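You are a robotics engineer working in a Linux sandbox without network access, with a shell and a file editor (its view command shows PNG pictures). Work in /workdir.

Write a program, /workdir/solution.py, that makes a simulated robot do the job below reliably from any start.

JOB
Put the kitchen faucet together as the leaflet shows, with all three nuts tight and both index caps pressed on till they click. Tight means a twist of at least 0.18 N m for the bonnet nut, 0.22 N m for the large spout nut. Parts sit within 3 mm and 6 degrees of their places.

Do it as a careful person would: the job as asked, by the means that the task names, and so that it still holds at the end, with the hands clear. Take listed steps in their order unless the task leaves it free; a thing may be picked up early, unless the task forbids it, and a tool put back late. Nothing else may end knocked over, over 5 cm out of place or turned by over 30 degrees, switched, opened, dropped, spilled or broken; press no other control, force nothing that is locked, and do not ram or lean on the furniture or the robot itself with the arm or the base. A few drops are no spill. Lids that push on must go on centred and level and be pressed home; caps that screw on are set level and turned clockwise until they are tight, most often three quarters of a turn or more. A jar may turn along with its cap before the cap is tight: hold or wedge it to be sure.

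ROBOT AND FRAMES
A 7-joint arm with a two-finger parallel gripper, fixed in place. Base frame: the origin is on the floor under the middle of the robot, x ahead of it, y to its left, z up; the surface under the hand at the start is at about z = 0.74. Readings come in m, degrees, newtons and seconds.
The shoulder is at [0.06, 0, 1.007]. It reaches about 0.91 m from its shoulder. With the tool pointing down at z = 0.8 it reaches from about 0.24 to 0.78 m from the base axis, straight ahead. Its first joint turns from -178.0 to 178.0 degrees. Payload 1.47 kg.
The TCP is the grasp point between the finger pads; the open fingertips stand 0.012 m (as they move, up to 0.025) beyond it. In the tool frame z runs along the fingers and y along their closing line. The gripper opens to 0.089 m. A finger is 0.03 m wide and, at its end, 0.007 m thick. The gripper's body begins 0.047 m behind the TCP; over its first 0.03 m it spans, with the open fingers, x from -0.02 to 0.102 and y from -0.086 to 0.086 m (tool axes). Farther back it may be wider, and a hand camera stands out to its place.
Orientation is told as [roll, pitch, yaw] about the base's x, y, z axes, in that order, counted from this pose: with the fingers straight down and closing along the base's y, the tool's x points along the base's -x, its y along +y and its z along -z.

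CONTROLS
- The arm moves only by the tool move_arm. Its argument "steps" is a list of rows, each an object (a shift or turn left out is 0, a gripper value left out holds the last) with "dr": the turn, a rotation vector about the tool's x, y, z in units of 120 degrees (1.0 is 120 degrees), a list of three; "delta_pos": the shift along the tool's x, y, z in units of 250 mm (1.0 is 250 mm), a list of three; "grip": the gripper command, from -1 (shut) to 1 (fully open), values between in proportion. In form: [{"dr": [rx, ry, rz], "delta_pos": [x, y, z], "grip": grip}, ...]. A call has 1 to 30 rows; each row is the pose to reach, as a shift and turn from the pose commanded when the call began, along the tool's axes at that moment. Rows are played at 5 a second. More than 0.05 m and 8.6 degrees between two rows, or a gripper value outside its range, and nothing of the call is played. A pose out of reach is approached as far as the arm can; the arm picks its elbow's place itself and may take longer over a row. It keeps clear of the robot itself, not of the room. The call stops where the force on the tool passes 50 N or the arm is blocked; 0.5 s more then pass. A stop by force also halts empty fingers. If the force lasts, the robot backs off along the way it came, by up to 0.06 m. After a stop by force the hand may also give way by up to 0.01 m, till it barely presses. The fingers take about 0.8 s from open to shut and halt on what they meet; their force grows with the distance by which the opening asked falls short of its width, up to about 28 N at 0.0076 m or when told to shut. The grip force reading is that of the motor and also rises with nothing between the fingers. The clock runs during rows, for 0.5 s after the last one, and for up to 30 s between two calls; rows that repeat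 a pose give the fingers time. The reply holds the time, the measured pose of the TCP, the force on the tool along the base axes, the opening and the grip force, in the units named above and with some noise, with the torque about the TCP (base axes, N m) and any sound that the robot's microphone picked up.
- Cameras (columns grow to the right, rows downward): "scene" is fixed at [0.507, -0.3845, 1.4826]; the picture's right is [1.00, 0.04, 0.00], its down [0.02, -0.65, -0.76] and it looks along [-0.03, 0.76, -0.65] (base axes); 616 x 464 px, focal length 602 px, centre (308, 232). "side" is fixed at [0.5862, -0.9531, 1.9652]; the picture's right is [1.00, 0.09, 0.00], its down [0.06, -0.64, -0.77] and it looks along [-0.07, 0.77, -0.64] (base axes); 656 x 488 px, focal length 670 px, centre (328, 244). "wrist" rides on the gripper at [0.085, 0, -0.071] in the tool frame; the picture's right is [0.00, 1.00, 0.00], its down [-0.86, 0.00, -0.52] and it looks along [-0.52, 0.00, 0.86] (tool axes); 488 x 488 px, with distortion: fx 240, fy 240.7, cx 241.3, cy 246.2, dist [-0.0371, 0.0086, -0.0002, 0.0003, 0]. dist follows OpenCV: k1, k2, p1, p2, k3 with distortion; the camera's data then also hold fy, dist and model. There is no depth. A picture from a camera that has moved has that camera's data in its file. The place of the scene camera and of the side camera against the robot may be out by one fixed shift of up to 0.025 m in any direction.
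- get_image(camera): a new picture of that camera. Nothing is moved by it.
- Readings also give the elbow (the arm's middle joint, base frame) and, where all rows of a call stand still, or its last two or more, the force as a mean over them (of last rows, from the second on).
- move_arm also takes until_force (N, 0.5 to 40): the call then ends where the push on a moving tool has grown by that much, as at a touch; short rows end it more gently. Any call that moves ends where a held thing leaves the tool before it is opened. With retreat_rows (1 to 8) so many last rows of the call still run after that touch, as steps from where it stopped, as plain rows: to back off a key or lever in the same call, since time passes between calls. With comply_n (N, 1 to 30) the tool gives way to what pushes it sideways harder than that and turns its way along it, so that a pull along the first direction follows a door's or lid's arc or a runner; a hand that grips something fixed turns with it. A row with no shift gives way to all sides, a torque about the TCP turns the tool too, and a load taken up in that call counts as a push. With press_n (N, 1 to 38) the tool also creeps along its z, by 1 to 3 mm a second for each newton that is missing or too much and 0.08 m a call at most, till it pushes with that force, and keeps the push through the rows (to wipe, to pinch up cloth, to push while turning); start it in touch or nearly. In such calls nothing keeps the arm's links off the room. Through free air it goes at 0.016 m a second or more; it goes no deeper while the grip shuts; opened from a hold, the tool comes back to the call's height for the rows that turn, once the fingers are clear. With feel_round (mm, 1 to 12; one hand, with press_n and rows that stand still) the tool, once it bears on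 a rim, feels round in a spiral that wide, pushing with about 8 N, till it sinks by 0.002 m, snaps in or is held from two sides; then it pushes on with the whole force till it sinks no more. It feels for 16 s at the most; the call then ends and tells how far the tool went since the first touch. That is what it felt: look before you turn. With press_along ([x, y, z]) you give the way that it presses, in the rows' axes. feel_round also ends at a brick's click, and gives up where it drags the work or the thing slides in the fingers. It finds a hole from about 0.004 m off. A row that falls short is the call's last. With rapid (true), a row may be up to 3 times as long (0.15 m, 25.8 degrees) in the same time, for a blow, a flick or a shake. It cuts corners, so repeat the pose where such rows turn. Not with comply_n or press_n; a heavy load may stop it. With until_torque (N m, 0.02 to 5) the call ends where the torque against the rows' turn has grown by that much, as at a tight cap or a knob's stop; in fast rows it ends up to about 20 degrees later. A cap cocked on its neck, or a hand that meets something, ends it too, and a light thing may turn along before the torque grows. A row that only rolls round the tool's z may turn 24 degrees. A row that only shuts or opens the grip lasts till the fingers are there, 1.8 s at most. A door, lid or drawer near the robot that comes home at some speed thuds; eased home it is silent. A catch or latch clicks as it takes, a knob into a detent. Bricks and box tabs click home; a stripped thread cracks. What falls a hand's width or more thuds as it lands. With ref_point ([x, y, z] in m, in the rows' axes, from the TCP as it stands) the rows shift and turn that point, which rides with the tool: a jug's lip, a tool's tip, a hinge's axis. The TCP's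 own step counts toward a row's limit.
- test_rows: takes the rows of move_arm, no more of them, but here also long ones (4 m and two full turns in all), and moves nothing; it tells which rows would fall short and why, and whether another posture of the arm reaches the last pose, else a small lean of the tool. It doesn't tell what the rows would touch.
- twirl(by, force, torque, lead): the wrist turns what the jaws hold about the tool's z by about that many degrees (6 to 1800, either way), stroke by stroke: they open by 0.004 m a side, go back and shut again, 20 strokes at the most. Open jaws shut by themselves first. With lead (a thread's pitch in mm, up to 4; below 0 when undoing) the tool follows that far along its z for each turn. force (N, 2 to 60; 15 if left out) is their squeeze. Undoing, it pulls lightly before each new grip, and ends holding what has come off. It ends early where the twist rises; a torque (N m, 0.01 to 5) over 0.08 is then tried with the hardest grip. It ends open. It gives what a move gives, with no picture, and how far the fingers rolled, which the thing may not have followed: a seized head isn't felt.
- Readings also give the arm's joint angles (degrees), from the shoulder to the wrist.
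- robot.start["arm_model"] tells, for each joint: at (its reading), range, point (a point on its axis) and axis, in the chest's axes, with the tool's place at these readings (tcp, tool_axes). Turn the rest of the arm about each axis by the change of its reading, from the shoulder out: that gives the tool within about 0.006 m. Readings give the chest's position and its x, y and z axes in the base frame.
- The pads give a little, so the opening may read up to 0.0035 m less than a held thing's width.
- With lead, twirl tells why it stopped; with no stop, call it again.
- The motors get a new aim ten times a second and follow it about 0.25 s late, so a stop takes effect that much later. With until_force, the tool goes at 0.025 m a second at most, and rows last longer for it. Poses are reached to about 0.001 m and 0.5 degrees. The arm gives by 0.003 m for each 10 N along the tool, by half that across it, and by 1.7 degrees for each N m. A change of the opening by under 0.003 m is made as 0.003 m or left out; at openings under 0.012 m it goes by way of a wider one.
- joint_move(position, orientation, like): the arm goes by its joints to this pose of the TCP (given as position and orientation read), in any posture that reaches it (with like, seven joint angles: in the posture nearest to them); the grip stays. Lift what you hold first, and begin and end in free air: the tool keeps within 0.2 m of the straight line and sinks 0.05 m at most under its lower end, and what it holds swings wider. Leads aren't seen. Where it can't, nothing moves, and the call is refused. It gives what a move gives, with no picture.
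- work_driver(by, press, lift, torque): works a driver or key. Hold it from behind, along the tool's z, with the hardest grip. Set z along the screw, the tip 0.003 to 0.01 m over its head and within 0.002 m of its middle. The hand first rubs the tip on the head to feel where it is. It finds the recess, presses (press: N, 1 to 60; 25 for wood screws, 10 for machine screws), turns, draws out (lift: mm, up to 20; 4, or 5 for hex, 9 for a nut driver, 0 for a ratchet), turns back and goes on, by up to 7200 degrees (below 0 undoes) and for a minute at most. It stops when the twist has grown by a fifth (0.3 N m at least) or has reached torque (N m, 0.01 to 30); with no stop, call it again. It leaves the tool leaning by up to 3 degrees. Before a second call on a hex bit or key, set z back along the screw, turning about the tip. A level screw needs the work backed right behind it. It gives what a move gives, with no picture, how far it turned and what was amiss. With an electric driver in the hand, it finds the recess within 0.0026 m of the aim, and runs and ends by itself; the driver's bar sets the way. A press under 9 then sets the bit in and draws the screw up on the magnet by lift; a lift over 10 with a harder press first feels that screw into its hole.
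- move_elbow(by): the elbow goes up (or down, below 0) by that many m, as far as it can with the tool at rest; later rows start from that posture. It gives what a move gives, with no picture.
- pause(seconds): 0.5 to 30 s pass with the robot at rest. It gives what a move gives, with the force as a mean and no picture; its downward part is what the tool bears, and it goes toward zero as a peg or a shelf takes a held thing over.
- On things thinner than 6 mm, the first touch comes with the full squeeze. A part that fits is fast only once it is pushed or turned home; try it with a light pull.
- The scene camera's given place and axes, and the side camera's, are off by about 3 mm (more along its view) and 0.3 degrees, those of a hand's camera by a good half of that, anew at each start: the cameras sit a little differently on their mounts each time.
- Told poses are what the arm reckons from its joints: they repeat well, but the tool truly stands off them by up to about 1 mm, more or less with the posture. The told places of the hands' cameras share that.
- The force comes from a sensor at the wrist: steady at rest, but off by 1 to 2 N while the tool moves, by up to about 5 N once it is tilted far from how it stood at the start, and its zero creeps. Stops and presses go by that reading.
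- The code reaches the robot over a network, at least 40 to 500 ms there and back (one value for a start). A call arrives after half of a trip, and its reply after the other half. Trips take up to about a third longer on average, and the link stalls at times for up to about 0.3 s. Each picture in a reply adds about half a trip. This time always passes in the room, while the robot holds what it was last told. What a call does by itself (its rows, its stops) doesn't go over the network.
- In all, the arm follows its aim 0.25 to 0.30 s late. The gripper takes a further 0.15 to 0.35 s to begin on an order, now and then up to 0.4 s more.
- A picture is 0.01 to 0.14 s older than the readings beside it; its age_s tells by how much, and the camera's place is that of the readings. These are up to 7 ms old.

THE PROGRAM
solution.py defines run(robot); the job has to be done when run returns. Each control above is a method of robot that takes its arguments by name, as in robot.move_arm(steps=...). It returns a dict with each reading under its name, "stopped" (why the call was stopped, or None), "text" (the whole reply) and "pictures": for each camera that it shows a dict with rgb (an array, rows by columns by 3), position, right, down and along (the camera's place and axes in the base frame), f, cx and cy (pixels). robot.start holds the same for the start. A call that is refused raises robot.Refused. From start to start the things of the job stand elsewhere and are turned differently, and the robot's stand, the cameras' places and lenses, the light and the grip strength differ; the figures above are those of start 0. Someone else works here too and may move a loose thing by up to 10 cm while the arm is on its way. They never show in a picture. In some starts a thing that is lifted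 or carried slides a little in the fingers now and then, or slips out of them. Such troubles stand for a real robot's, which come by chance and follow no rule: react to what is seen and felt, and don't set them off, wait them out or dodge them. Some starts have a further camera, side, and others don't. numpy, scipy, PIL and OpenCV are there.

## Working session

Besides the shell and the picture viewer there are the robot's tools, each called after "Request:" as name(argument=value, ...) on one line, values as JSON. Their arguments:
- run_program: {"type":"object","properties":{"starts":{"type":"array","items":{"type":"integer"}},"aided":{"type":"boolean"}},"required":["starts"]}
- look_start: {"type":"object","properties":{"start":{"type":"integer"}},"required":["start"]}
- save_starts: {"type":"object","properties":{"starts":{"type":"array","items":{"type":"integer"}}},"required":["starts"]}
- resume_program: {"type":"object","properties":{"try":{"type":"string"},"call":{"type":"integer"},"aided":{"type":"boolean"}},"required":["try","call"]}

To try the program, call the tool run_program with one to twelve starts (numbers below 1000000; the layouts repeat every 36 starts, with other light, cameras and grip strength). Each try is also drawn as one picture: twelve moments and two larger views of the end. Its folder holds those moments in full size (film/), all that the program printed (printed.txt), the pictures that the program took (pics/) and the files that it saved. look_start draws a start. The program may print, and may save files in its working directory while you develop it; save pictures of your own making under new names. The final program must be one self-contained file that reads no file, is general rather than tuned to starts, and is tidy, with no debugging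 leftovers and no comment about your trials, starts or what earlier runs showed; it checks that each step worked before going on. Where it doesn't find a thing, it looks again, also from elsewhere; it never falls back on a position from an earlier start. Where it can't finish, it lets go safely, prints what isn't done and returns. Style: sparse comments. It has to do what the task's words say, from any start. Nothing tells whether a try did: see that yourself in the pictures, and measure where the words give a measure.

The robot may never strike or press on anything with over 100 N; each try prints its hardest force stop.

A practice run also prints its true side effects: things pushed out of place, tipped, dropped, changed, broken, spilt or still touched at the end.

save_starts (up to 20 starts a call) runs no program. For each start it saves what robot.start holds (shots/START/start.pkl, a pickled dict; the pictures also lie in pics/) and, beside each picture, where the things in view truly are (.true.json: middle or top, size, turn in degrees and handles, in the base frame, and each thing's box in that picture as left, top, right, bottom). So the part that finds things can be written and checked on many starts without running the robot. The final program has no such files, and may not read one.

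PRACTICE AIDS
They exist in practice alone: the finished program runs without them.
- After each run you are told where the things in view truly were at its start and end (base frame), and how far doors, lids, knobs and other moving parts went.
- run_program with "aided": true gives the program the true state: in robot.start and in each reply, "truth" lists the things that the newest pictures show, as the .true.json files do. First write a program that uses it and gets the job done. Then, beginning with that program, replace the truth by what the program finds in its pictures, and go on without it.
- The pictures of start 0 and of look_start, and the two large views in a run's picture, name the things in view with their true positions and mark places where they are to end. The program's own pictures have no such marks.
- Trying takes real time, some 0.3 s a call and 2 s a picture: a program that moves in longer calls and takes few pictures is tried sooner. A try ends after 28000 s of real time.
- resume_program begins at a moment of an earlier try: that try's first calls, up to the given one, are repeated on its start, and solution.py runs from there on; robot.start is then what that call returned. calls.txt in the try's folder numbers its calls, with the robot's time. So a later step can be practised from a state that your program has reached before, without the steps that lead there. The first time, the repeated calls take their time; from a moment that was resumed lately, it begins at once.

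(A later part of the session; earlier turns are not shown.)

```bash
cd /workdir && cat src/g_plan.py
```

```text
# ---------------------------------------------------------------- choosing grasps

class Fit:
    """How a part is held and where it goes.

    hold and lowest: heights over its lower end of the gripped spot and of the lowest the fingers may come;
    entry and seat: heights of its lower end over the port's top; probe: the opening for pressing on its top.
    """

    def __init__(self, width, hold, lowest, entry, seat, push, probe=None):
        self.width, self.hold, self.lowest = width, hold, lowest
        self.entry, self.seat, self.push, self.probe = entry, seat, push, probe


CARTRIDGE_FIT = Fit(0.008, hold=0.055, lowest=0.038, entry=0.0, seat=-0.024, push=24, probe=0.0)
CAP_FIT = Fit(0.019, hold=0.008, lowest=0.002, entry=0.050, seat=0.040, push=8, probe=0.0)
FITS = {HOT_CARTRIDGE: CARTRIDGE_FIT, COLD_CARTRIDGE: CARTRIDGE_FIT, HOT_CAP: CAP_FIT, COLD_CAP: CAP_FIT,
        BUSHING: Fit(0.0335, hold=0.0275, lowest=0.0232, entry=0.0, seat=-0.022, push=16, probe=0.019),
        BONNET_NUT: Fit(0.037, hold=0.012, lowest=0.0025, entry=0.050, seat=-0.004, push=8),
        LARGE_NUT: Fit(0.045, hold=0.011, lowest=0.0025, entry=0.010, seat=-0.004, push=8),
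        KNOB: Fit(0.046, hold=0.012, lowest=0.0025, entry=0.050, seat=0.015, push=10, probe=0.02)}
STEPS = [(HOT_CARTRIDGE, 'hot'), (COLD_CARTRIDGE, 'cold'), (BUSHING, 'middle'), (BONNET_NUT, 'hot'),
         (BONNET_NUT, 'cold'), (LARGE_NUT, 'middle'), (KNOB, 'hot'), (KNOB, 'cold'), (HOT_CAP, 'hot'),
         (COLD_CAP, 'cold'), (SPOUT, 'middle')]
CRUISE, SPOUT_SEAT, SPOUT_HOLD = 0.08, 0.013, 0.085


@functools.lru_cache(None)
def pad_spot(*limits, aside=0.0):
    """The best spot on the pad (across, from the tip) for a point; each limit is a tilt and the room under the point."""
    across, depth = np.meshgrid(np.arange(-0.012, 0.0121, 0.0005), np.arange(0.0025, 0.0161, 0.0005))
    worth = np.minimum(depth, 0.015 - np.abs(across)) + 0.1 * (depth - np.abs(across))
    worth[across * aside < aside ** 2 - 1e-9] = -1
    for tilt, room in limits:
        sin, cos = np.sin(np.radians(tilt)), np.cos(np.radians(tilt))
        worth[0.015 * abs(sin) + across * sin + depth * cos > room + 1e-6] = -1
    best = worth.argmax()
    return (across.flat[best], depth.flat[best]) if worth.flat[best] > 0 else None


def holding(point, azimuth, tilt, width, spot):
    """The hand pose that has the point at that spot between the pads."""
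    return pose_of(point - hand_axes(azimuth, tilt) @ [spot[0], 0, tip_reach(width) - spot[1]], azimuth, tilt)


def slant(axis, azimuth):
    """The tilt of a hand at that azimuth whose fingers point down along the axis."""
    return np.degrees(np.arctan2(-axis @ spin(UP, azimuth)[:, 0], axis[2]))


def upright_tilt(in_hand):
    """The tilt of the hand at which a held part stands upright."""
    return np.degrees(np.arctan2(in_hand.axis[0], -in_hand.axis[2]))


def strain(poses):
    """The cost of a wrist that is swung far round or an arm that is nearly straight."""
    poses = np.atleast_2d(poses)
    swing = np.abs(poses[:, 3] - heading(poses[:, :3] - SHOULDER))
    return swing / 200 + np.maximum(swing - 130, 0) / 60 + np.maximum(elbow_and_wrist(poses)[2] - 0.632, 0) * 60


def load_of(shape, in_hand):
    balls = shape.balls()
    return np.c_[in_hand.out(balls[:, :3]), balls[:, 3]]


def squeeze(gap):
    """The cost of a narrow gap."""
    return np.interp(gap, (-0.003, 0.001, 0.002, 0.004, 0.007, 0.012), (14, 5, 2.7, 1.3, 0.45, 0))


def way_out(space, pose, rise):
    """The clearer way up from a pose, straight or back along the fingers: its gap and its end."""
    fingers, rise = tool_at(pose).axis, max(rise, 0.02)
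    back = fingers * [1, 1, 0] / max(-fingers[2], 0.4)
    ends = [moved(pose, (UP - back * share) * rise) for share in (0, 0.4, 1)]
    gaps = [min(space.least(pose, end), space.clearance(end)[0] - 0.002) - 0.0005 * k for k, end in enumerate(ends)]
    return max(gaps), ends[int(np.argmax(gaps))]


class Grasp:
    """final_slant is None if the part can go straight to its port, else the slant to set it down at."""

    def __init__(self, pose, above, opening, closed, gap, cost, final_slant=None):
        self.pose, self.above, self.opening, self.closed = pose, above, opening, closed
        self.gap, self.cost, self.final_slant = gap, cost, final_slant


class Planner:
    def __init__(self, bench):
        self.bench = bench

    def space(self, width, without=(), load=None, floor=0.0):
        """Free space with a floor at some height over the table."""
        column = Solid(Frame(SHOULDER - 0.15 * UP), 0.1, 0.2)
        return Space(self.bench.solids(without) + [column], width, load, self.bench.level + floor)

    def space_at(self, port, width, without=()):
        """Free space without the port itself and what sits on it."""
        space = self.space(width, [part for part in self.bench.parts if part.port == port] + list(without))
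        space.solids = [solid for solid in space.solids if solid.distance(self.bench.port(port)) > 0.003]
        return space

    def port_pose(self, part, in_hand, port):
        """The hand pose that seats a held part upright on a port, and its cost; None if there is none."""
        fit, tilt = FITS[part.shape], upright_tilt(in_hand)
        middle = self.bench.port(port) + UP * (fit.seat + part.shape.height / 2)
        poses = np.array([pose_of(middle - hand_axes(azimuth, tilt) @ in_hand.p, azimuth, tilt)
                          for azimuth in heading(middle - SHOULDER) + np.arange(-130, 131, 10)])
        space = self.space_at(port, fit.width + 0.02, [part])
        gaps = np.min([space.clearance(moved(poses, UP * lift)) for lift in (0, fit.entry - fit.seat + 0.015, 0.075)], axis=0)
        costs = np.where(gaps > 0.005, strain(poses) + np.maximum(0.02 - gaps, 0) * 50, np.inf)
        return (poses[costs.argmin()], costs.min()) if np.isfinite(costs.min()) else None

    def resting_place(self, part, in_hand, final_slant):
        """The hand pose that sets a held part down on a clear bit of the table, and its cost; None if there is none."""
        bench, tilt = self.bench, wrap(upright_tilt(in_hand) + final_slant)
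        ends = [bench.deck.into(frame.p)[0] for frame in bench.fixtures.values()]
        spots = bench.deck.out([(x, y, -DECK.height) for x in np.arange(min(ends), max(ends), 0.025) for y in (-0.11, -0.135, -0.16)])
        space = self.space(FITS[part.shape].width + 0.024, [part])
        room = np.min([solid.distance(spots) for solid in space.solids], axis=0)
        costs = 3 - np.minimum(room, 0.08) * 30 + np.abs(np.linalg.norm((spots - SHOULDER)[:, :2], axis=1) - 0.5) * 2
        R = hand_axes(0, tilt) @ in_hand.R
        poses, totals = [], []
        for k, swing in itertools.product(np.argsort(costs)[:8], range(-120, 121, 20)):
            azimuth = heading(spots[k] - SHOULDER) + swing
            poses.append(pose_of(spots[k] + UP * part.shape.drop(R) - hand_axes(azimuth, tilt) @ in_hand.p, azimuth, tilt))
            foot = abs(wrap(swing + heading(-R[:, 2])))
            totals.append(costs[k] + abs(swing) / 300 + bool(final_slant) * abs(foot - 70) / 40)
        poses = np.array(poses)
        gaps = np.minimum(space.clearance(poses), space.clearance(moved(poses, UP * CRUISE)))
        totals = np.where(gaps > 0.012, totals, np.inf)
        return (poses[totals.argmin()], totals.min()) if np.isfinite(totals.min()) else None

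    def options(self, part, final_slant, fine):
        """Hand poses on a part that let it be put down at the final slant, with the hand's tilt then and a cost."""
        shape, frame, fit = part.shape, part.frame, FITS[part.shape]
        point = frame.out(UP * (fit.hold - shape.height / 2))
        if part.lying:
            azimuths = [(heading(frame.axis) + a + skew, abs(skew) / 15) for a in (0, 180) for skew in ((0, -8, 8) if fine else (0,))]
        elif shape.hexagon:
            azimuths = [(frame.yaw + a + skew, abs(skew) / 25) for a in range(30, 390, 60) for skew in (range(-20, 21, 5) if fine else (0,))]
        else:
            azimuths = [(self.bench.deck.yaw + a, 0) for a in range(0, 360, 4 if fine else 10)]
        tilts = (-58, -50, -42, -34, -25, -15, 0, 10, 20, 30, 38, 45, 53, 61) + fine * (-8, 5, 15, 25, 34, 42, 49)
        floor = frame.p[2] - shape.drop(frame.R)
        rest = shape.drop(spin([0, 1, 0], final_slant)) + (fit.hold - shape.height / 2) * np.cos(np.radians(final_slant))
        found = []
        for (azimuth, cost), tilt, aside in itertools.product(azimuths, tilts, (0.0,) + fine * (0.005, -0.005, 0.01, -0.01)):
            own = round(wrap(tilt - slant(frame.axis, azimuth)))
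            final = wrap(own + final_slant)
            limits = [(tilt, round(point[2] - floor - 0.0025, 4)), (final, rest - 0.0025)]
            if final_slant == 0 or fit is CARTRIDGE_FIT:
                limits.append((own, fit.hold - fit.lowest))
            spot = pad_spot(*limits, aside=aside) if abs(final) <= 62 else None
            if spot:
                cost += (abs(tilt) + abs(final)) / 60 + 0.5 * (tilt < 0) + 60 * abs(aside)
                pose = holding(point, azimuth, tilt, part.width, spot)
                found.append((pose, final, cost))
                if fine and shape is not BUSHING and not part.lying:
                    found.append((moved(pose, UP * 0.003), final, cost + 0.4))
        return found

    def best_grasp(self, part, final_slant, place, fine):
        """The best free grasp for which place(in_hand) finds a pose."""
        options = self.options(part, final_slant, fine)
        if not options:
            return None
        poses, ranked, places, best = np.array([pose for pose, _, _ in options]), [], {}, None
        shut = self.space(part.width, [part]).clearance(poses)
        for slack, risk in ((0.024, 0.0), (0.011, 0.3)):
            space = self.space(part.width + slack, [part])
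            gaps = np.minimum(space.clearance(poses), shut)
            ranked += [(cost + risk + effort, gap, pose, final, space, part.width + slack)
                       for (pose, final, cost), gap, effort in zip(options, gaps, strain(poses)) if gap > -0.002]
        for cost, gap, pose, final, space, opening in sorted(ranked, key=lambda row: row[0] + squeeze(row[1]))[:400]:
            if best and cost + squeeze(gap) + min(found[1] for found in places.values() if found) >= best.cost:
                break
            in_hand = tool_at(pose).inverse() @ part.frame
            if final not in places:
                places[final] = place(in_hand)
            if places[final] is None:
                continue
            lowest = min(space.lowest(pose), part.frame.p[2] - part.shape.drop(part.frame.R))
            way, above = way_out(space, pose, self.bench.level + CRUISE - lowest)
            carried = self.space(part.width, [part], load_of(part.shape, in_hand), floor=-1)
            if way > -0.003 and carried.least(pose, above) > min(carried.clearance(pose)[0] - 0.002, 0.002):
                gap = min(gap, way + 0.002)
                if best is None or cost + squeeze(gap) + places[final][1] < best.cost:
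                    best = Grasp(pose, above, opening, part.width, gap, cost + squeeze(gap) + places[final][1])
        return best

    def grasp(self, part, port):
        """A grasp that takes the part to its port, or else sets it down better; None if there is none."""
        ways = [(None, lambda in_hand: self.port_pose(part, in_hand, port))] if port else []
        ways += [(final_slant, functools.partial(self.resting_place, part, final_slant=final_slant))
                 for final_slant in (0, part.shape.side_lean, -part.shape.side_lean)
                 if final_slant == 0 or lean(part.frame.axis) > 25]
        best = None
        for final_slant, place in ways:
            grasp = self.best_grasp(part, final_slant or 0, place, False)
            if grasp is None or grasp.gap < 0.007:
                grasp = self.best_grasp(part, final_slant or 0, place, True) or grasp
            if grasp and (best is None or grasp.gap > best.gap + 0.0015):
                best, best.final_slant = grasp, final_slant
            if best and best.gap > 0.003:
                break
        return best

    def gets_shut_in(self, part):
        """Whether the steps before a part's own will leave it much harder to grip than it is now."""
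        turn = max(k for k, (shape, _) in enumerate(STEPS) if shape is part.shape)
        later = [shape for shape, _ in STEPS[turn:]]
        future = copy.copy(self.bench)
        future.parts = [other for other in future.parts if other.shape in later]
        future.parts += [self.seated(shape, port) for shape, port in STEPS[:turn]]
        then = Planner(future).grasp(part, STEPS[turn][1])
        if then and then.gap > 0.004:
            return False
        now = self.grasp(part, None)
        return bool(now) and (then is None or now.gap > then.gap + 0.002)

    def seated(self, shape, port, yaw=0.0):
        part = Part(shape, Frame(self.bench.port(port) + UP * (FITS[shape].seat + shape.height / 2), spin(UP, yaw)))
        part.port = port
        return part

    def over_port(self, port, height, width, azimuths, spot, sweep=0):
        """The most upright hand pose on a port's axis that can also turn clockwise by the sweep."""
        point, space, best = self.bench.port(port) + UP * height, self.space_at(port, width), (np.inf, None)
        for tilt, azimuth in itertools.product((0, 8, 15, 22, 30, 40), azimuths):
            poses = np.array([holding(point, azimuth - turn, tilt, width, spot(tilt)) for turn in range(0, sweep + 1, 15)])
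            cost = tilt / 10 + 2 * strain(poses).max()
            if cost < best[0]:
                gap = space.clearance(np.r_[poses, moved(poses, UP * 0.06)]).min()
                if gap > 0.004 and cost + squeeze(gap) < best[0]:
                    best = cost + squeeze(gap), poses[0]
        if best[1] is None:
            raise Failed(f'the {port} port is out of reach')
        return best[1]

    def spout_hold(self, spout, seated):
        """The tool's place on the riser, in the spout's frame, that is free both where the spout is and where it goes."""
        others, itself, best = self.space(0.05, [spout]), Space(SPOUT.solids(spout.frame), 0.05), (np.inf, None)
        for tilt, azimuth in itertools.product(range(35, 81, 5), range(0, 360, 10)):
            axes = hand_axes(azimuth, tilt)
            hold = Frame(UP * SPOUT_HOLD - axes[:, 2] * (tip_reach(0.02) - 0.017), axes)
            poses = [pose_near(frame @ hold) for frame in (spout.frame, seated)]
            backs = [moved(pose, -0.075 * tool_at(pose).axis) for pose in poses]
            stations = np.array(poses + backs + [moved(pose, UP * 0.06) for pose in poses])
            gap = others.clearance(stations).min()
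            if gap > 0.004:
                gap = min(gap, itself.least(poses[0], backs[0]))
                cost = abs(tilt - 60) / 40 + squeeze(gap) + strain(stations).max()
                if gap > 0.004 and cost < best[0]:
                    best = cost, hold
        if best[1] is None:
            raise Failed('the spout cannot be gripped')
        return best[1]
```

```bash
cd /workdir && cat src/h_job.py
```

```text
# ---------------------------------------------------------------- the job

EYE, SIGHT = np.array([0.085, 0, -0.071]), unit(np.array([-0.3, 0, 0.95]))
NUT_TRAVEL, TIGHT, SURELY_TIGHT = 0.005, 0.28, 0.4


class Job:
    def __init__(self, robot):
        self.robot, self.arm = robot, Arm(robot)
        self.rng = np.random.default_rng(0)
        self.mount, self.bench = Frame(np.zeros(3)), None
        self.held, self.in_hand, self.held_width = None, None, 0.0
        self.todo = list(STEPS)

    @property
    def plan(self):
        return Planner(self.bench)

    # ------------------------------------------------------------ moving

    def space(self, floor, width=None):
        """Room for the hand and its load; until the table is known, only the air above everything."""
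        width = self.arm.width if width is None else width
        if self.bench is None or not self.bench.parts:
            return Space([], width, floor=SHOULDER[2] + 0.008)
        return self.plan.space(width, [self.held], load_of(self.held.shape, self.in_hand) if self.held else None, floor)

    def withdraw(self, height=CRUISE):
        """Draws the hand up till it and its load are that high over the table."""
        space, pose = self.space(-1), self.arm.pose
        rise = self.bench.level + height - space.lowest(pose)
        if rise > 0.005:
            ends = [moved(pose, UP * rise), way_out(space, pose, rise)[1]]
            self.arm.glide(tool_at(ends[int(space.least(pose, ends[0]) < space.clearance(pose)[0] - 0.002)]), 0.03)

    def travel(self, goal):
        if self.bench:
            self.withdraw()
        self.arm.raise_elbow()
        self.arm.follow(self.space(CRUISE - 0.012).route(self.arm.pose, goal, self.rng))

    def stand_tall(self):
        """Rises over everything and takes a posture with the elbow up and the camera outward."""
        self.arm.glide(self.arm.tool.shifted(UP * max(1.13 - self.arm.tool.p[2], 0)), 0.04)
        radial = heading(self.arm.tool.p - SHOULDER)
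        self.arm.unwind(pose_of(SHOULDER + spin(UP, radial) @ [0.4, 0, 0.13], radial, 0))

    def open_to(self, width):
        """Sets the fingers if there is room for that here."""
        if abs(self.arm.width - width) > 0.003 and self.space(-1, width).clearance(self.arm.pose, 0)[0] > 0.005:
            self.arm.grip(width)

    # ------------------------------------------------------------ looking

    def view(self):
        view = View(self.arm.picture(), self.arm.tool, self.arm.width)
        view.correct(self.mount)
        return view

    def look(self, target, distance, swing=0, tilt=10):
        """Takes a picture of the target from the free pose nearest to the one asked."""
        radial, poses, costs = heading(target - SHOULDER), [], []
        for s, t, farther in itertools.product(range(-120, 121, 15), range(0, 51, 10), (1, 1.15, 1.3, 1.6, 2)):
            poses.append(pose_of(target - hand_axes(radial + s, t) @ (SIGHT * distance * farther + EYE), radial + s, t))
            costs.append(abs(s - swing) / 60 + abs(t - tilt) / 30 + 3 * farther)
        poses = np.array(poses)
        costs = np.where(self.space(CRUISE - 0.012).clearance(poses, 3) > 0.02, costs, np.inf)
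        if not np.isfinite(costs.min()):
            return []
        self.travel(poses[costs.argmin()])
        return [self.view()]

    def deck_guesses(self, level):
        """Where the base may be: first by the fixed cameras, then by looking round with the hand."""
        pictures = self.robot.start['pictures']
        views = [View(pictures[name]) for name in ('scene', 'side') if name in pictures]
        guesses = sorted((guess for view in views for guess in brass_triples(view, level)[:2]), key=lambda guess: -guess[0])
        yield from (frame for _, frame in guesses)
        for radial in (30, -10, 70, -50, 110):
            for view in self.look(np.r_[(spin(UP, radial) @ [0.6, 0, 0])[:2], level], 0.4):
                yield from (frame for _, frame in brass_triples(view, level)[:2])

    def find_deck(self):
        for guess in self.deck_guesses(0.74 + DECK.height):
            if guess.R[:, 1] @ (guess.p - SHOULDER) < 0:
                guess = guess @ Frame([0, 0, 0], spin(UP, 180))
            views = self.look(guess.p, 0.36)
            turns = [guess @ Frame([0, 0, z], spin(UP, yaw)) for yaw in range(-5, 6) for z in (-0.012, 0, 0.012)]
            deck = refine(DECK, search(DECK, turns, views, 0.054, 0.002), views, freedoms(0.01, 0.01, 0.01, yaw=3))
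            if agreement(DECK, deck, views)[0] > 0.65:
                return deck, views
        raise Failed('the faucet base was not found')

    def overview(self, deck, shift=0.0):
        stations = [(-0.28, -0.12, 0, 10), (-0.3, 0.06, 0, 20), (-0.16, 0.02, -70, 20), (0, -0.13, 0, 10),
                    (0.28, -0.12, 0, 10), (0.3, 0.07, 0, 25), (0.16, 0.02, 70, 20)]
        return [view for x, y, swing, tilt in stations
                for view in self.look(deck.out([x + shift, y + shift, -DECK.height]), 0.4, swing, tilt)]

    def study_table(self):
        self.stand_tall()
        deck, views = self.find_deck()
        for shift in (0.0, 0.05, -0.05):
            views += self.overview(deck, shift)
            deck, self.mount = calibrate(deck, views, self.mount)
            bench = Bench(deck, views)
            if bench.find_fixtures(views):
                bench.parts = [bench.find_spout(views)]
                if bench.parts[0].score > 0.45:
                    break
        else:
            raise Failed('the leaflet, the blocks or the spout were not found')
        self.bench = bench
        close = [view for x, swing, tilt in ((0.05, 90, 0), (0.05, 0, 0), (-0.05, 0, 0), (-0.05, -90, 0), (0, -60, 40))
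                 for view in self.look(deck.out([x, 0, 0]), 0.19, swing, tilt)]
        bench.fixtures[DECK], self.mount = calibrate(deck, views + close, self.mount)
        self.list_parts(views + close)

    def wanted(self):
        """The kinds of all parts that should still lie loose."""
        placed = [(part.shape, part.port) for part in self.bench.parts]
        return [step[0] for step in STEPS if step[0] is not SPOUT and step not in placed]

    def list_parts(self, views):
        bench = self.bench
        bench.parts = [part for part in bench.parts if not part.loose]
        bench.parts += bench.find_parts(views, self.wanted())

    def survey(self, shift=0.0):
        """Looks over the whole table again."""
        self.withdraw(0.16)
        self.open_to(OPEN)
        views = self.overview(self.bench.deck, shift)
        known = self.bench.fixtures
        self.bench.find_fixtures(views)
        self.bench.fixtures = {**known, **self.bench.fixtures}
        self.list_parts(views)

    def spot_again(self, part, views):
        """Refits a part to new pictures; raises if it, or something near it, has been moved."""
        bench = self.bench
        views = [bench.unhidden(view) for view in views]
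        point = part.frame.out(UP * part.shape.band_level)
        if not any(view.sees(point) for view in views):
            return
        best = bench.readings([part.shape], point, views, spread=0.007)[0]
        if best.score < 0.35:
            raise Failed(f'the {part.shape.name} is not where it was')
        part.frame, part.score = best.frame, best.score
        loose = [other for other in bench.parts if other.loose]
        for colour, spot in bench.spots(views, 0.45):
            known = any(np.linalg.norm((spot - other.frame.p)[:2]) < other.shape.radius + 0.022 for other in loose)
            if not known and np.linalg.norm(spot - point) < 0.08:
                shapes = dict.fromkeys(other.shape for other in loose if other.shape.hue == colour)
                if any(reading.score > 0.6 for reading in bench.readings(shapes, spot, views, 1)):
                    raise Failed('a part has been moved')

    def still_there(self, part):
        """Checks from close by that the part lies where the hand is going, and refines its place."""
        views = [self.view()]
        frame = self.bench.settle(part.shape, part.frame, views)
        if np.linalg.norm(frame.p - part.frame.p) > 0.005 or self.bench.likeness(part.shape, frame, views) < 0.22:
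            raise Failed(f'the {part.shape.name} is not under the fingers')
        part.frame = frame

    # ------------------------------------------------------------ handling

    def pick(self, part, port):
        """Takes a loose part and returns the grasp."""
        arm = self.arm
        for attempt in range(4):
            grasp = self.plan.grasp(part, port)
            if grasp is None:
                raise Failed(f'the {part.shape.name} cannot be gripped where it lies')
            near = np.linalg.norm(grasp.above[:3] - arm.tool.p) < 0.012 and np.abs(grasp.above - arm.pose)[3:].max() < 12
            if attempt and near:
                break
            self.open_to(grasp.opening)
            self.travel(grasp.above)
            if attempt < 3:
                self.spot_again(part, [self.view()])
        if abs(arm.width - grasp.opening) > 0.002:
            arm.grip(grasp.opening)
        arm.glide(tool_at(grasp.above))
        top = part.frame.p[2] + part.shape.drop(part.frame.R * [[1], [-1], [-1]])
        clear = (top + 0.012 - self.space(-1).lowest(grasp.pose)) / (grasp.above - grasp.pose)[2]
        arm.glide(tool_at(grasp.pose + (grasp.above - grasp.pose) * min(clear, 0.9)), until_force=6)
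        if not arm.stopped:
            self.still_there(part)
            arm.glide(tool_at(grasp.pose), until_force=5)
        if arm.stopped and np.linalg.norm(arm.tool.p - grasp.pose[:3]) > 0.003:
            raise Failed(f'the fingers met something on the way to the {part.shape.name}')
        if not arm.stopped:
            arm.glide(tool_at(grasp.pose))
        self.still_there(part)
        self.take(part, grasp.closed)
        arm.glide(tool_at(grasp.above))
        self.check_hold()
        return grasp

    def take(self, part, width):
        """Shuts the fingers; they centre the part and lay its axis along the pads."""
        arm, opening = self.arm, self.arm.width
        arm.grip(0)
        if not width - 0.0035 < arm.width < width + 0.003:
            arm.grip(opening)
            raise Failed(f'the {part.shape.name} was not gripped properly')
        seen = arm.tool.inverse() @ part.frame
        level = Rotation.align_vectors([unit(seen.axis * [1, 0, 1])], [seen.axis])[0].as_matrix()
        self.held, self.in_hand, self.held_width = part, Frame(seen.p * [1, 0, 1], level @ seen.R), arm.width

    def check_hold(self):
        if self.arm.stopped and 'left the tool' in self.arm.stopped:
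            self.arm.rest()
        if self.arm.width < self.held_width - 0.004:
            part, self.held = self.held, None
            part.frame = self.arm.tool @ self.in_hand
            part.frame.p[2] = self.bench.level
            raise Failed(f'the {part.shape.name} slipped out of the fingers')

    def look_at_load(self):
        self.view()

    def release(self, slack):
        """Lets go without load."""
        arm = self.arm
        if arm.force[2] > 3:
            arm.press(1, 8, comply_n=1)
        self.held.frame, self.held = arm.tool @ self.in_hand, None
        arm.grip(self.held_width + slack)

    def set_down(self, final_slant):
        """Rests the held part on a clear bit of the table."""
        arm, place = self.arm, self.plan.resting_place(self.held, self.in_hand, final_slant)
        if place is None:
            raise Failed(f'there is no room to set the {self.held.shape.name} down')
        self.travel(moved(place[0], UP * CRUISE))
        self.check_hold()
        arm.glide(tool_at(moved(place[0], UP * 0.02)), until_force=6)
        arm.glide(tool_at(moved(place[0], UP * -0.004)), until_force=2.5)
        self.release(0.024)
        self.withdraw()

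    def insert(self, port):
        """Seats the held part on its port and lets go."""
        part, fit = self.held, FITS[self.held.shape]
        place = self.plan.port_pose(part, self.in_hand, port)
        if place is None:
            raise Failed(f'the {part.shape.name} cannot be brought to its port')
        travel = fit.entry - fit.seat
        self.travel(moved(place[0], UP * (travel + 0.015)))
        self.check_hold()
        self.look_at_load()
        self.sink(tool_at(place[0]), travel, fit.push, 0.002 if part.shape.hexagon else 0.003)
        self.release(0.016)
        part.port, part.frame = port, self.plan.seated(part.shape, port, place[0][3] + 90).frame
        self.withdraw(DECK.height + max(fit.entry, fit.seat + part.shape.height) + 0.014)

    def sink(self, seat, travel, push, slack):
        """Lowers the tool to a frame, feeling for the hole if the load bears on a rim."""
        arm = self.arm

        def short():
            self.check_hold()
            return arm.tool.p[2] - seat.p[2]

        for spiral in (3, 5):
            arm.glide(seat.shifted(UP * (travel + 0.004)), until_force=6)
            arm.glide(seat.shifted(UP * -0.002), until_force=2.5)
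            for _ in range(2):
                before = short()
                if before > slack:
                    arm.press(push, feel_round=spiral)
                if slack < short() < travel - 0.002:
                    arm.press(push, 14, comply_n=1.5)
                if short() < slack:
                    return
                if before - short() < 0.002:
                    break
            arm.glide(arm.tool.shifted(UP * (travel + 0.008 - short())), 0.005, comply_n=1.5)
        raise Failed(f'the {self.held.shape.name} did not go into its place')

    def press_home(self, part):
        """Presses on the part's top with the fingertips and checks its height, and a cap's click."""
        arm, fit = self.arm, FITS[part.shape]
        pose = self.plan.over_port(part.port, fit.seat + part.shape.height, fit.probe, range(0, 360, 15),
                                   lambda tilt: (-0.0145 * (tilt > 0), 0))
        self.withdraw(DECK.height + fit.entry + part.shape.height + 0.005 if fit is CAP_FIT else CRUISE)
        arm.grip(fit.probe)
        self.travel(moved(pose, UP * 0.03))
        arm.glide(tool_at(moved(pose, UP * 0.008)), until_force=6)
        arm.glide(tool_at(moved(pose, UP * -0.004)), until_force=3)
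        home = False
        for force in (16, 26, 38, 46):
            if force < 40:
                arm.press(force, 12)
            else:
                arm.glide(arm.tool.shifted(UP * -0.0025), 0.0005)
            proud = arm.tool.p[2] - pose[2]
            clicked = any('snap' in sound or 'click' in sound for sound in arm.sounds)
            home = -0.004 < proud < 0.002 and force >= fit.push and (clicked or fit is not CAP_FIT)
            if home or proud < -0.004:
                break
        arm.glide(tool_at(moved(pose, UP * 0.03)))
        if proud < -0.004:
            part.port = None
        if not home:
            raise Failed(f'the {part.shape.name} is not home')

    def twist(self, centre, rest):
        """The steady torque that the hand bears about an upright axis, counted from a reading at rest."""
        readings = []
        for _ in range(4):
            self.arm.rest()
            readings.append((self.arm.torque + np.cross(self.arm.tool.p - centre, self.arm.force - rest[0]))[2] - rest[1])
        return np.mean(readings)

    def pull_tight(self, centre, rest):
        """Turns on by small steps while the twist builds up; returns whether the nut is tight."""
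        arm, width, twists = self.arm, self.arm.width, []
        for _ in range(14):
            arm.play([arm.tool.turned(spin(UP, -2), centre)] * 2)
            twists.append(self.twist(centre, rest))
            steady = np.mean(twists[-2:])
            if len(twists) >= 4 and (steady > SURELY_TIGHT or steady < 0.08 or arm.width > width + 0.001):
                break
        arm.play([arm.tool.turned(spin(UP, 0.5), centre)])
        return np.convolve(twists, [0.5, 0.5]).max() > TIGHT

    def tighten(self, part):
        """Screws a nut down in strokes of one flat, until it bears the twist."""
        arm, fit, centre = self.arm, FITS[part.shape], self.bench.port(part.port)
        opening = fit.width + 0.02
        pose = self.plan.over_port(part.port, fit.seat - NUT_TRAVEL + fit.hold + 0.002, opening, part.frame.yaw + np.arange(30, 390, 60),
                                   lambda tilt: pad_spot((tilt, fit.hold - 0.002)), 90)
        start = tool_at(pose).shifted(-tool_at(pose).axis * (tip_reach(fit.width) - tip_reach(opening)))

        def arc(first, last):
            return [start.turned(spin(UP, -angle), centre) for angle in np.linspace(first, last, int(abs(last - first) / 7.6) + 2)[1:]]

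        arm.grip(opening)
        self.travel(moved(pose, UP * 0.06))
        arm.glide(start, until_force=6)
        if arm.stopped:
            raise Failed(f'the fingers met the {part.shape.name}')
        arm.glide(start)
        arm.rest()
        rest, begin = (arm.force, arm.torque[2]), 0.0
        for _ in range(36):
            arm.grip(0)
            if abs(arm.width - fit.width) > 0.007:
                arm.grip(opening)
                part.port = None
                raise Failed(f'the {part.shape.name} is not on its port')
            arm.play(arc(begin, 60), until_torque=0.15)
            tight = bool(arm.stopped) and self.pull_tight(centre, rest)
            reached = np.degrees(Rotation.from_matrix(start.R @ arm.tool.R.T).as_rotvec()[2])
            part.turned += reached - begin
            part.frame = part.frame.turned(spin(UP, begin - reached), centre)
            arm.grip(opening)
            if tight:
                break
            begin = wrap(reached, 60) if abs(reached - 60) > 3 else 0.0
            arm.play(arc(reached, begin) + arc(begin, begin))
        else:
            raise Failed(f'the {part.shape.name} does not get tight')
        part.frame = part.frame.shifted(-UP * NUT_TRAVEL)
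        self.withdraw(DECK.height + 0.066)
        if part.turned < 360:
            raise Failed(f'the {part.shape.name} jammed')

    # ------------------------------------------------------------ the spout

    def see_spout(self, spout):
        target = spout.frame.out([0, -0.03, 0.08])
        views = self.look(target, 0.26, -25, 25) + self.look(target, 0.26, 25, 35)
        fits = [refine(SPOUT, spout.frame @ Frame([0, 0, 0], spin(UP, yaw)), views, freedoms(0.0005, 0.0005, 0.002, 1, 1, 5), (6, 4, 3, 2))
                for yaw in (0, -5, 5, -10, 10, -20, 20)]
        spout.frame = max(fits, key=lambda frame: agreement(SPOUT, frame, views)[0])
        if agreement(SPOUT, spout.frame, views)[0] < 0.4:
            raise Failed('the spout is not where it was')

    def fit_spout(self):
        """Moves the spout from its stand to the middle port and turns it till it points to the front."""
        arm, bench = self.arm, self.bench
        spout = next(part for part in bench.parts if part.shape is SPOUT)
        seated = Frame(bench.port('middle') + UP * SPOUT_SEAT, bench.deck.R)
        for _ in range(4):
            self.open_to(0.05)
            self.see_spout(spout)
            if np.linalg.norm(spout.frame.p - seated.p) < 0.003 and abs(wrap(spout.frame.yaw - seated.yaw)) < 2.5:
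                return
            hold = self.plan.spout_hold(spout, seated)
            grip, seat = spout.frame @ hold, seated @ hold
            self.travel(pose_near(grip.shifted(-0.075 * grip.axis)))
            arm.grip(0.05)
            arm.glide(grip, until_force=6)
            if arm.stopped:
                raise Failed('the fingers met the spout')
            arm.glide(grip)
            self.take(spout, 0.02)
            if spout.port:
                arm.glide(seat, comply_n=2)
            else:
                arm.glide(arm.tool.shifted(spout.frame.axis * (SPOUT.foot + 0.012)), 0.005, comply_n=1)
                self.check_hold()
                self.travel(moved(pose_near(seat), UP * (SPOUT.foot + 0.02)))
                self.check_hold()
                self.look_at_load()
                self.sink(seat, SPOUT.foot, 12, 0.003)
            arm.press(16, 12, comply_n=1.5)
            self.release(0.03)
            spout.port, spout.frame = 'middle', seated @ Frame([0, 0, 0], spin([1, 0, 0], 2.5))
            arm.glide(arm.tool.shifted(-0.075 * arm.tool.axis))
        raise Failed('the spout does not sit straight')

    # ------------------------------------------------------------ the steps

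    def clear_ways(self):
        """Moves out any part that the growing faucet would shut in."""
        for shift in (0.04, -0.04):
            if len([part for part in self.bench.parts if part.loose]) < len(self.wanted()):
                self.survey(shift)
        for part in [part for part in self.bench.parts if part.loose]:
            if self.plan.gets_shut_in(part):
                self.set_down(self.pick(part, None).final_slant)

    def assemble(self, shape, port):
        if shape is SPOUT:
            return self.fit_spout()
        part = next((part for part in self.bench.parts if (part.shape, part.port) == (shape, port)), None)
        if part is None:
            loose = [part for part in self.bench.parts if part.shape is shape and part.loose]
            if not loose:
                raise Failed(f'the {shape.name} was not found')
            part = min(loose, key=lambda part: np.linalg.norm(part.frame.p - self.bench.port(port)))
            for _ in range(5):
                final_slant = self.pick(part, port).final_slant
                if final_slant is None:
                    break
                self.set_down(final_slant)
            else:
                raise Failed(f'the {shape.name} could not be turned upright')
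            self.arm.sounds.clear()
            self.insert(port)
        if shape.hexagon:
            self.tighten(part)
        else:
            self.press_home(part)

    def recover(self, attempt):
        """Frees the hand and looks at everything anew."""
        self.arm.rest()
        if self.held:
            self.check_hold()
            self.set_down(0)
        self.withdraw(0.16)
        if attempt or self.arm.joints[5] < 0:
            self.stand_tall()
        self.survey(0.04 * ((attempt + 1) % 3 - 1))

    def persist(self, action, tries):
        """Does the action, recovering between tries; returns whether it worked."""
        for attempt in range(tries):
            try:
                if attempt:
                    self.recover(attempt - 1)
                action()
                return True
            except (Failed, self.robot.Refused) as trouble:
                print(f'Trouble: {trouble}.')
        return False

    def run(self):
        self.study_table()
        self.persist(self.clear_ways, 4)
        while self.todo:
            if not self.persist(lambda: self.assemble(*self.todo[0]), 8):
                raise Failed('too many tries')
            self.todo.pop(0)
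        self.stand_tall()


def run(robot):
    job = Job(robot)
    try:
        job.run()
    except Failed as trouble:
        print(f'Stopped: {trouble}. Not done: ' + ', '.join(f'{shape.name} ({port})' for shape, port in job.todo))
```

```bash
cd /workdir && cat trace_dev.py dev.py show.py ctx.sh tq.py; ls; ls runs | tail -20
```

```text
# development wrapper: traces the job and stores its pictures
import sys,pickle,time,traceback; sys.path.insert(0,'/workdir')
import core
from core import *
np.set_printoptions(suppress=True,linewidth=200,precision=4)
NAMES={'hot cartridge':HOT_CARTRIDGE,'cold cartridge':COLD_CARTRIDGE,'spout bushing':BUSHING,'bonnet nut':BONNET_NUT,'large spout nut':LARGE_NUT,'faucet knob':KNOB,'hot index cap':HOT_CAP,'cold index cap':COLD_CAP}
class Spy:
    def __init__(s,r): s.r=r; s.start=r.start; s.Refused=r.Refused; s.n=0; s.t=0; s.truth=r.start.get('truth'); s.log=open('log.txt','w'); s.job=None
    def __getattr__(s,name):
        f=getattr(s.r,name)
        def g(**k):
            o=f(**k); s.n+=1
            if o.get('truth'): s.truth=o['truth']
            if 'time' in o: s.t=o['time']
            if 'position' in o:
                print(s.n,name,len(k.get('steps',[])),{a:b for a,b in k.items() if a not in('steps','press_along','like','position','orientation')},'t%.1f'%s.t,np.array(o['position']),np.array(o['orientation']),'F',np.array(o['force']),'T',np.array(o['ft_torque']),'w',o['width'],o['stopped'],[l for l in o['text'].splitlines() if l.startswith(('heard','felt','out of','fell'))],file=s.log,flush=True)
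            else: print(s.n,name,k,file=s.log,flush=True)
            return o
        return g
def make(robot,Base=Job):
    spy=Spy(robot); shots=[]; stack=[]
    class J(Base):
        def view(s):
            pic=s.arm.picture(); v=View(pic,s.arm.tool,s.arm.width); v.correct(s.mount)
            shots.append(dict(pic=pic,p=s.arm.tool.p,R=s.arm.tool.R,w=s.arm.width,tag='/'.join(stack),truth=spy.truth,n=spy.n,mount=(s.mount.p,s.mount.R),
                held=s.held and s.held.shape.name,in_hand=s.held and (s.in_hand.p,s.in_hand.R),deck=s.bench and (s.bench.deck.p,s.bench.deck.R)))
            return v
    def wrapm(name):
        f=getattr(Base,name)
        def g(s,*a,**k):
            d=[x.shape.name if isinstance(x,Part) else getattr(x,'name',x) for x in a if isinstance(x,(Part,str,Turned,Spout))]
            stack.append(name); print('  '*len(stack)+'>',name,*d,'#%d t%.0f'%(spy.n,spy.t),file=spy.log,flush=True)
            try: return f(s,*a,**k)
            except Failed as e:
                if not hasattr(e,'said'): e.said=1; print('  '*len(stack)+'!',name,e,file=spy.log,flush=True); e.args=('%s [#%d %s]'%(e,spy.n,name),)
                raise
            finally: stack.pop()
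        setattr(J,name,g)
    for n,f in vars(Base).items():
        if callable(f) and not isinstance(f,staticmethod) and n in TRACED: wrapm(n)
    job=J(spy); return job,spy,shots
TRACED='still_there see_spout pull_tight study_table survey pick insert sink press_home tighten set_down fit_spout recover assemble spot_again release find_deck clear_ways right_spout final_check look_at_load'.split()
def go(robot,main=lambda job:job.run()):
    job,spy,shots=make(robot); t=time.process_time()
    try: main(job)
    except Failed as e: print('Stopped:',e,[(s.name,p) for s,p in job.todo][:2])
    except Exception: traceback.print_exc(file=sys.stdout)
    print('calls',spy.n,'time',round(spy.t),'cpu',round(time.process_time()-t),'pics',len(shots))
    pickle.dump(shots,open('shots.pkl','wb'))
import sys; sys.path.insert(0,'/workdir')
from core import *
def true_deck(T):
    S=[t for t in T if 'goose' in t['name']][0]; R=spin(UP,S['yaw'])
    return Frame(np.r_[(R@[-0.279,0.04,0]+S['centre'])[:2],.74],R)
import pickle,glob,time
from tools import save,grid as tile,up
np.set_printoptions(suppress=True,linewidth=200,precision=4)
def load(d):
    D=pickle.load(open(d+'/data.pkl','rb')); V=[]
    for c in D['views']:
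        v=View(c,Frame(c['p'],c['R']),c['w']); v.tag=c['tag']; v.rgb=c['rgb']; V.append(v)
    return Frame(*D['deck']).shifted([0,0,.078]),D['truth'],V
def draw(v,items,centre=None,half=50,s=3):
    im=up(v.rgb,s).copy()
    for sh,fr in items:
        for u in v.edges(sh,fr)[1]: cv2.circle(im,tuple(np.rint((u+.5)*s-.5).astype(int).tolist()),1,(0,255,0),-1)
    if centre is None: return im
    u=((v.pixels(centre))*s).astype(int).clip(0,488*s); h=half*s
    return np.pad(im,((h,h),(h,h),(0,0)))[u[1]:u[1]+2*h,u[0]:u[0]+2*h]
def loadc(d):
    _,T,V=load(d); p,R,mp,mR=pickle.load(open(d+'/cal.pkl','rb'))
    for v in V: v.correct(Frame(mp,mR))
    return Frame(p,R),T,V
NAMES={'hot cartridge':HOT_CARTRIDGE,'cold cartridge':COLD_CARTRIDGE,'spout bushing':BUSHING,'bonnet nut':BONNET_NUT,'large spout nut':LARGE_NUT,'faucet knob':KNOB,'hot index cap':HOT_CAP,'cold index cap':COLD_CAP}
def true_parts(T):
    return [(NAMES[t['name']],Frame(t['centre'],spin(UP,t['yaw'])),t) for t in T if t['name'] in NAMES]
def shots(d):
    V=[]
    for c in pickle.load(open(d+'/shots.pkl','rb')):
        v=View(c['pic'],Frame(c['p'],c['R']),c['w']); v.correct(Frame(*c['mount'])); v.rgb=c['pic']['rgb']; v.c=c; v.tag=c['tag']; v.n=c['n']; v.tool=Frame(c['p'],c['R']); V.append(v)
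    return V
def label(im,t):
    im=im.copy(); cv2.putText(im,t,(3,14),0,.45,(0,0,0),3); cv2.putText(im,t,(3,14),0,.45,(255,255,0),1); return im
from dev import *
# show.py run_start:call ...
ims=[]
for a in sys.argv[1:]:
    d,n=a.split(':'); V=shots('runs/'+d)
    for k in n.split(','):
        v=min(V,key=lambda v:abs(v.n-int(k))); ims.append(label(v.rgb,'%s %d %s'%(d[-3:],v.n,v.tag.split('/')[-1])))
        print(d,v.n,[(t['name'],t['centre'],t['yaw'],t['tilt']) for t in v.c['truth'] or [] if np.linalg.norm((v.tool.p-t['centre'])[:2])<.06])
save(tile(ims,3 if len(ims)!=4 else 2),'a')
#!/bin/bash
# ctx.sh run_start call before [after]
L=$(ls -d /workdir/runs/$1)/log.txt; n=$(grep -n "^$2 " $L | head -1 | cut -d: -f1)
sed -n "$((n-$3)),$((n+${4:-1}))p" $L | sed -E "s/ +/ /g; s/move_arm //; s/stopped in row [0-9]+: //; s/the force on the tool changed by as much as was asked.*/TOUCH/; s/; the commanded pose.*//; s/ None \[\]//; s/'//g" | cut -c1-190
import re,sys
for d in sys.argv[1:]:
    rows=open(d+'/log.txt').read().splitlines(); on=False
    for r in rows:
        if '> tighten' in r: on=True; print('\n'+d[-7:],r.strip()[10:],end=' '); n=0; tight=False; continue
        if '> assemble' in r or '> recover' in r: on=False
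        if not on: continue
        m=re.match(r'(\d+) (\w+) (\d+) (\{.*?\}) t\S+ \[(.*?)\] \[(.*?)\] F \[(.*?)\] T \[(.*?)\] w (\S+) (.*)',r)
        if not m: continue
        yaw=float(m[6].split()[2]); tz=float(m[8].split()[2])
        if 'until_torque' in m[4]:
            n+=1; tight=not m[10].startswith('None'); T=[]
            print('\n  STOP n=%d yaw%.0f w%s:'%(n,yaw,m[9][3:]) if tight else '%d'%(tz*100) if abs(tz)>.07 else '.',end=' ' if tight or abs(tz)>.07 else '')
        elif tight and m[2]=='pause':
            T.append(tz)
            if len(T)==4: print('%d'%(sum(T)*25),end=' '); T=[]
__pycache__
build.sh
core.py
ctx.sh
d1.py
dev.py
g_job_old.py
lib0.py
m1.py
m2.py
pics
pr.sh
runs
shots
show.py
solution.py
src
start0
t1.py
t10.py
t11.py
t2.py
t3.py
t4.py
t5.py
t6.py
t7.py
t8.py
t9.py
tmp
tools.py
tq.py
trace_dev.py
vis0.py
010_start0
011_start0
012_start0
013_start0
014_start1
014_start18
014_start5
014_start8
015_start0
015_start2
016_start0
017_start0
018_start37
018_start40
018_start41
018_start44
018_start47
018_start54
018_start70
018_start71
```

View /workdir/start0/pics/000_scene.png

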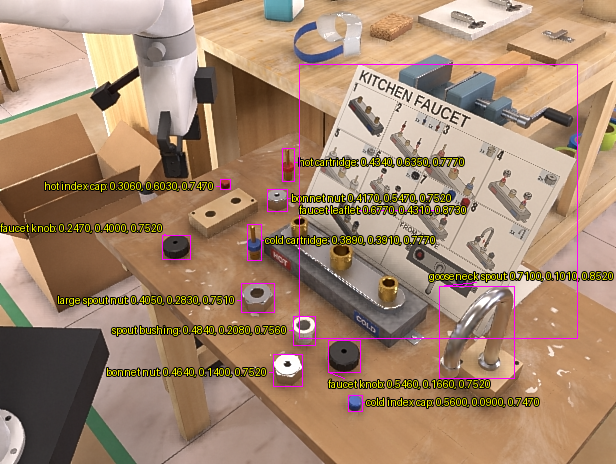

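```bash
cd /workdir && for d in runs/018*; do echo "== $d"; cut -c1-170 $d/printed.txt | head -24; done
```

```text
== runs/018_start37
Trouble: row 1 steps farther than a row can; nothing moved.
Trouble: the bonnet nut does not get tight [#466 tighten].
Trouble: the bonnet nut does not get tight [#705 tighten].
Trouble: the bonnet nut does not get tight [#871 tighten].
Trouble: the bonnet nut does not get tight [#1039 tighten].
Trouble: the large nut does not get tight [#1277 tighten].
Trouble: the knob is not where it was [#1452 spot_again].
Trouble: the knob is not where it was [#1494 spot_again].
Trouble: the knob is not where it was [#1541 spot_again].
Trouble: the knob was not found [#1558 assemble].
Trouble: the knob is not where it was [#1578 spot_again].
Trouble: the knob was not found [#1597 assemble].
Trouble: the knob was not found [#1614 assemble].
Trouble: the knob is not where it was [#1634 spot_again].
Trouble: the knob is not where it was [#1656 spot_again].
Trouble: the knob was not found [#1675 assemble].
Stopped: too many tries [('knob', 'cold'), ('hot cap', 'hot')]
calls 1675 time 3703 cpu 76 pics 166
== runs/018_start40
Trouble: the bonnet nut does not get tight [#275 tighten].
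Trouble: row 1 steps farther than a row can; nothing moved.
Trouble: row 1 steps farther than a row can; nothing moved.
Trouble: row 1 steps farther than a row can; nothing moved.
Trouble: the knob is not where it was [#1013 spot_again].
Trouble: the knob is not where it was [#1033 spot_again].
Trouble: the knob is not where it was [#1056 spot_again].
Trouble: the knob is not where it was [#1079 spot_again].
Trouble: the knob is not where it was [#1101 spot_again].
Trouble: the knob is not where it was [#1124 spot_again].
Trouble: the knob is not where it was [#1167 spot_again].
Trouble: the knob was not found [#1186 assemble].
Stopped: too many tries [('knob', 'hot'), ('knob', 'cold')]
calls 1186 time 2192 cpu 79 pics 130
== runs/018_start41
Trouble: the bonnet nut was not gripped properly [#121 pick].
Trouble: the bonnet nut was not gripped properly [#149 pick].
Trouble: the bonnet nut was not gripped properly [#179 pick].
Trouble: the bonnet nut was not gripped properly [#209 pick].
Trouble: row 1 steps farther than a row can; nothing moved.
Trouble: row 1 steps farther than a row can; nothing moved.
Trouble: the bonnet nut does not get tight [#744 tighten].
Trouble: row 1 steps farther than a row can; nothing moved.
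Trouble: row 1 steps farther than a row can; nothing moved.
Trouble: the knob is not where it was [#1250 spot_again].
Trouble: the knob is not where it was [#1273 spot_again].
Trouble: the knob was not found [#1327 assemble].
Trouble: the knob is not where it was [#1347 spot_again].
Trouble: the knob is not where it was [#1369 spot_again].
Trouble: the knob is not where it was [#1391 spot_again].
Trouble: the knob is not where it was [#1413 spot_again].
Trouble: the knob is not where it was [#1435 spot_again].
Trouble: the knob is not where it was [#1457 spot_again].
Trouble: the knob is not where it was [#1479 spot_again].
Stopped: too many tries [('knob', 'cold'), ('hot cap', 'hot')]
calls 1479 time 2804 cpu 142 pics 195
== runs/018_start44
Trouble: the cold cartridge is not home [#105 press_home].
Trouble: the bonnet nut is not under the fingers [#163 still_there].
Trouble: the bonnet nut does not get tight [#547 tighten].
Trouble: the large nut does not get tight [#896 tighten].
calls 1213 time 2661 cpu 68 pics 95
== runs/018_start47
Trouble: the bonnet nut does not get tight [#299 tighten].
Trouble: the bonnet nut does not get tight [#724 tighten].
Trouble: the bonnet nut does not get tight [#890 tighten].
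Trouble: the large nut does not get tight [#1146 tighten].
calls 1396 time 2605 cpu 49 pics 88
== runs/018_start54
Trouble: the bonnet nut does not get tight [#277 tighten].
Trouble: the knob is not where it was [#653 spot_again].
Trouble: the knob is not where it was [#673 spot_again].
Trouble: the knob is not where it was [#695 spot_again].
Trouble: the knob is not where it was [#743 spot_again].
Trouble: the knob is not where it was [#763 spot_again].
Trouble: the knob is not where it was [#785 spot_again].
Trouble: the knob is not where it was [#807 spot_again].
Trouble: the knob is not where it was [#829 spot_again].
Trouble: the knob is not where it was [#851 spot_again].
Trouble: the knob is not where it was [#873 spot_again].
Trouble: the knob is not where it was [#895 spot_again].
Stopped: too many tries [('knob', 'cold'), ('hot cap', 'hot')]
calls 895 time 1795 cpu 60 pics 134
== runs/018_start70
Trouble: the bonnet nut does not get tight [#276 tighten].
Trouble: the bonnet nut does not get tight [#524 tighten].
Trouble: the bonnet nut does not get tight [#690 tighten].
Trouble: the large nut did not go into its place [#797 sink].
Trouble: the large nut is not on its port [#982 tighten].
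Trouble: the large nut is not where it was [#1005 spot_again].
Trouble: the large nut was not found [#1024 assemble].
Trouble: the large nut was not found [#1041 assemble].
Trouble: the large nut is not where it was [#1061 spot_again].
Trouble: the large nut was not found [#1080 assemble].
Trouble: the large nut was not found [#1097 assemble].
Stopped: too many tries [('large nut', 'middle'), ('knob', 'hot')]
calls 1097 time 2443 cpu 80 pics 113
== runs/018_start71
Trouble: the knob is not where it was [#604 spot_again].
Trouble: the knob was not found [#647 assemble].
Trouble: the knob is not where it was [#667 spot_again].
Trouble: the knob was not found [#686 assemble].
Trouble: the knob was not found [#703 assemble].
Trouble: the knob is not where it was [#723 spot_again].
Trouble: the knob was not found [#742 assemble].
Trouble: the knob is not where it was [#762 spot_again].
Trouble: the knob was not found [#781 assemble].
Stopped: too many tries [('knob', 'cold'), ('hot cap', 'hot')]
calls 781 time 1472 cpu 59 pics 105
```

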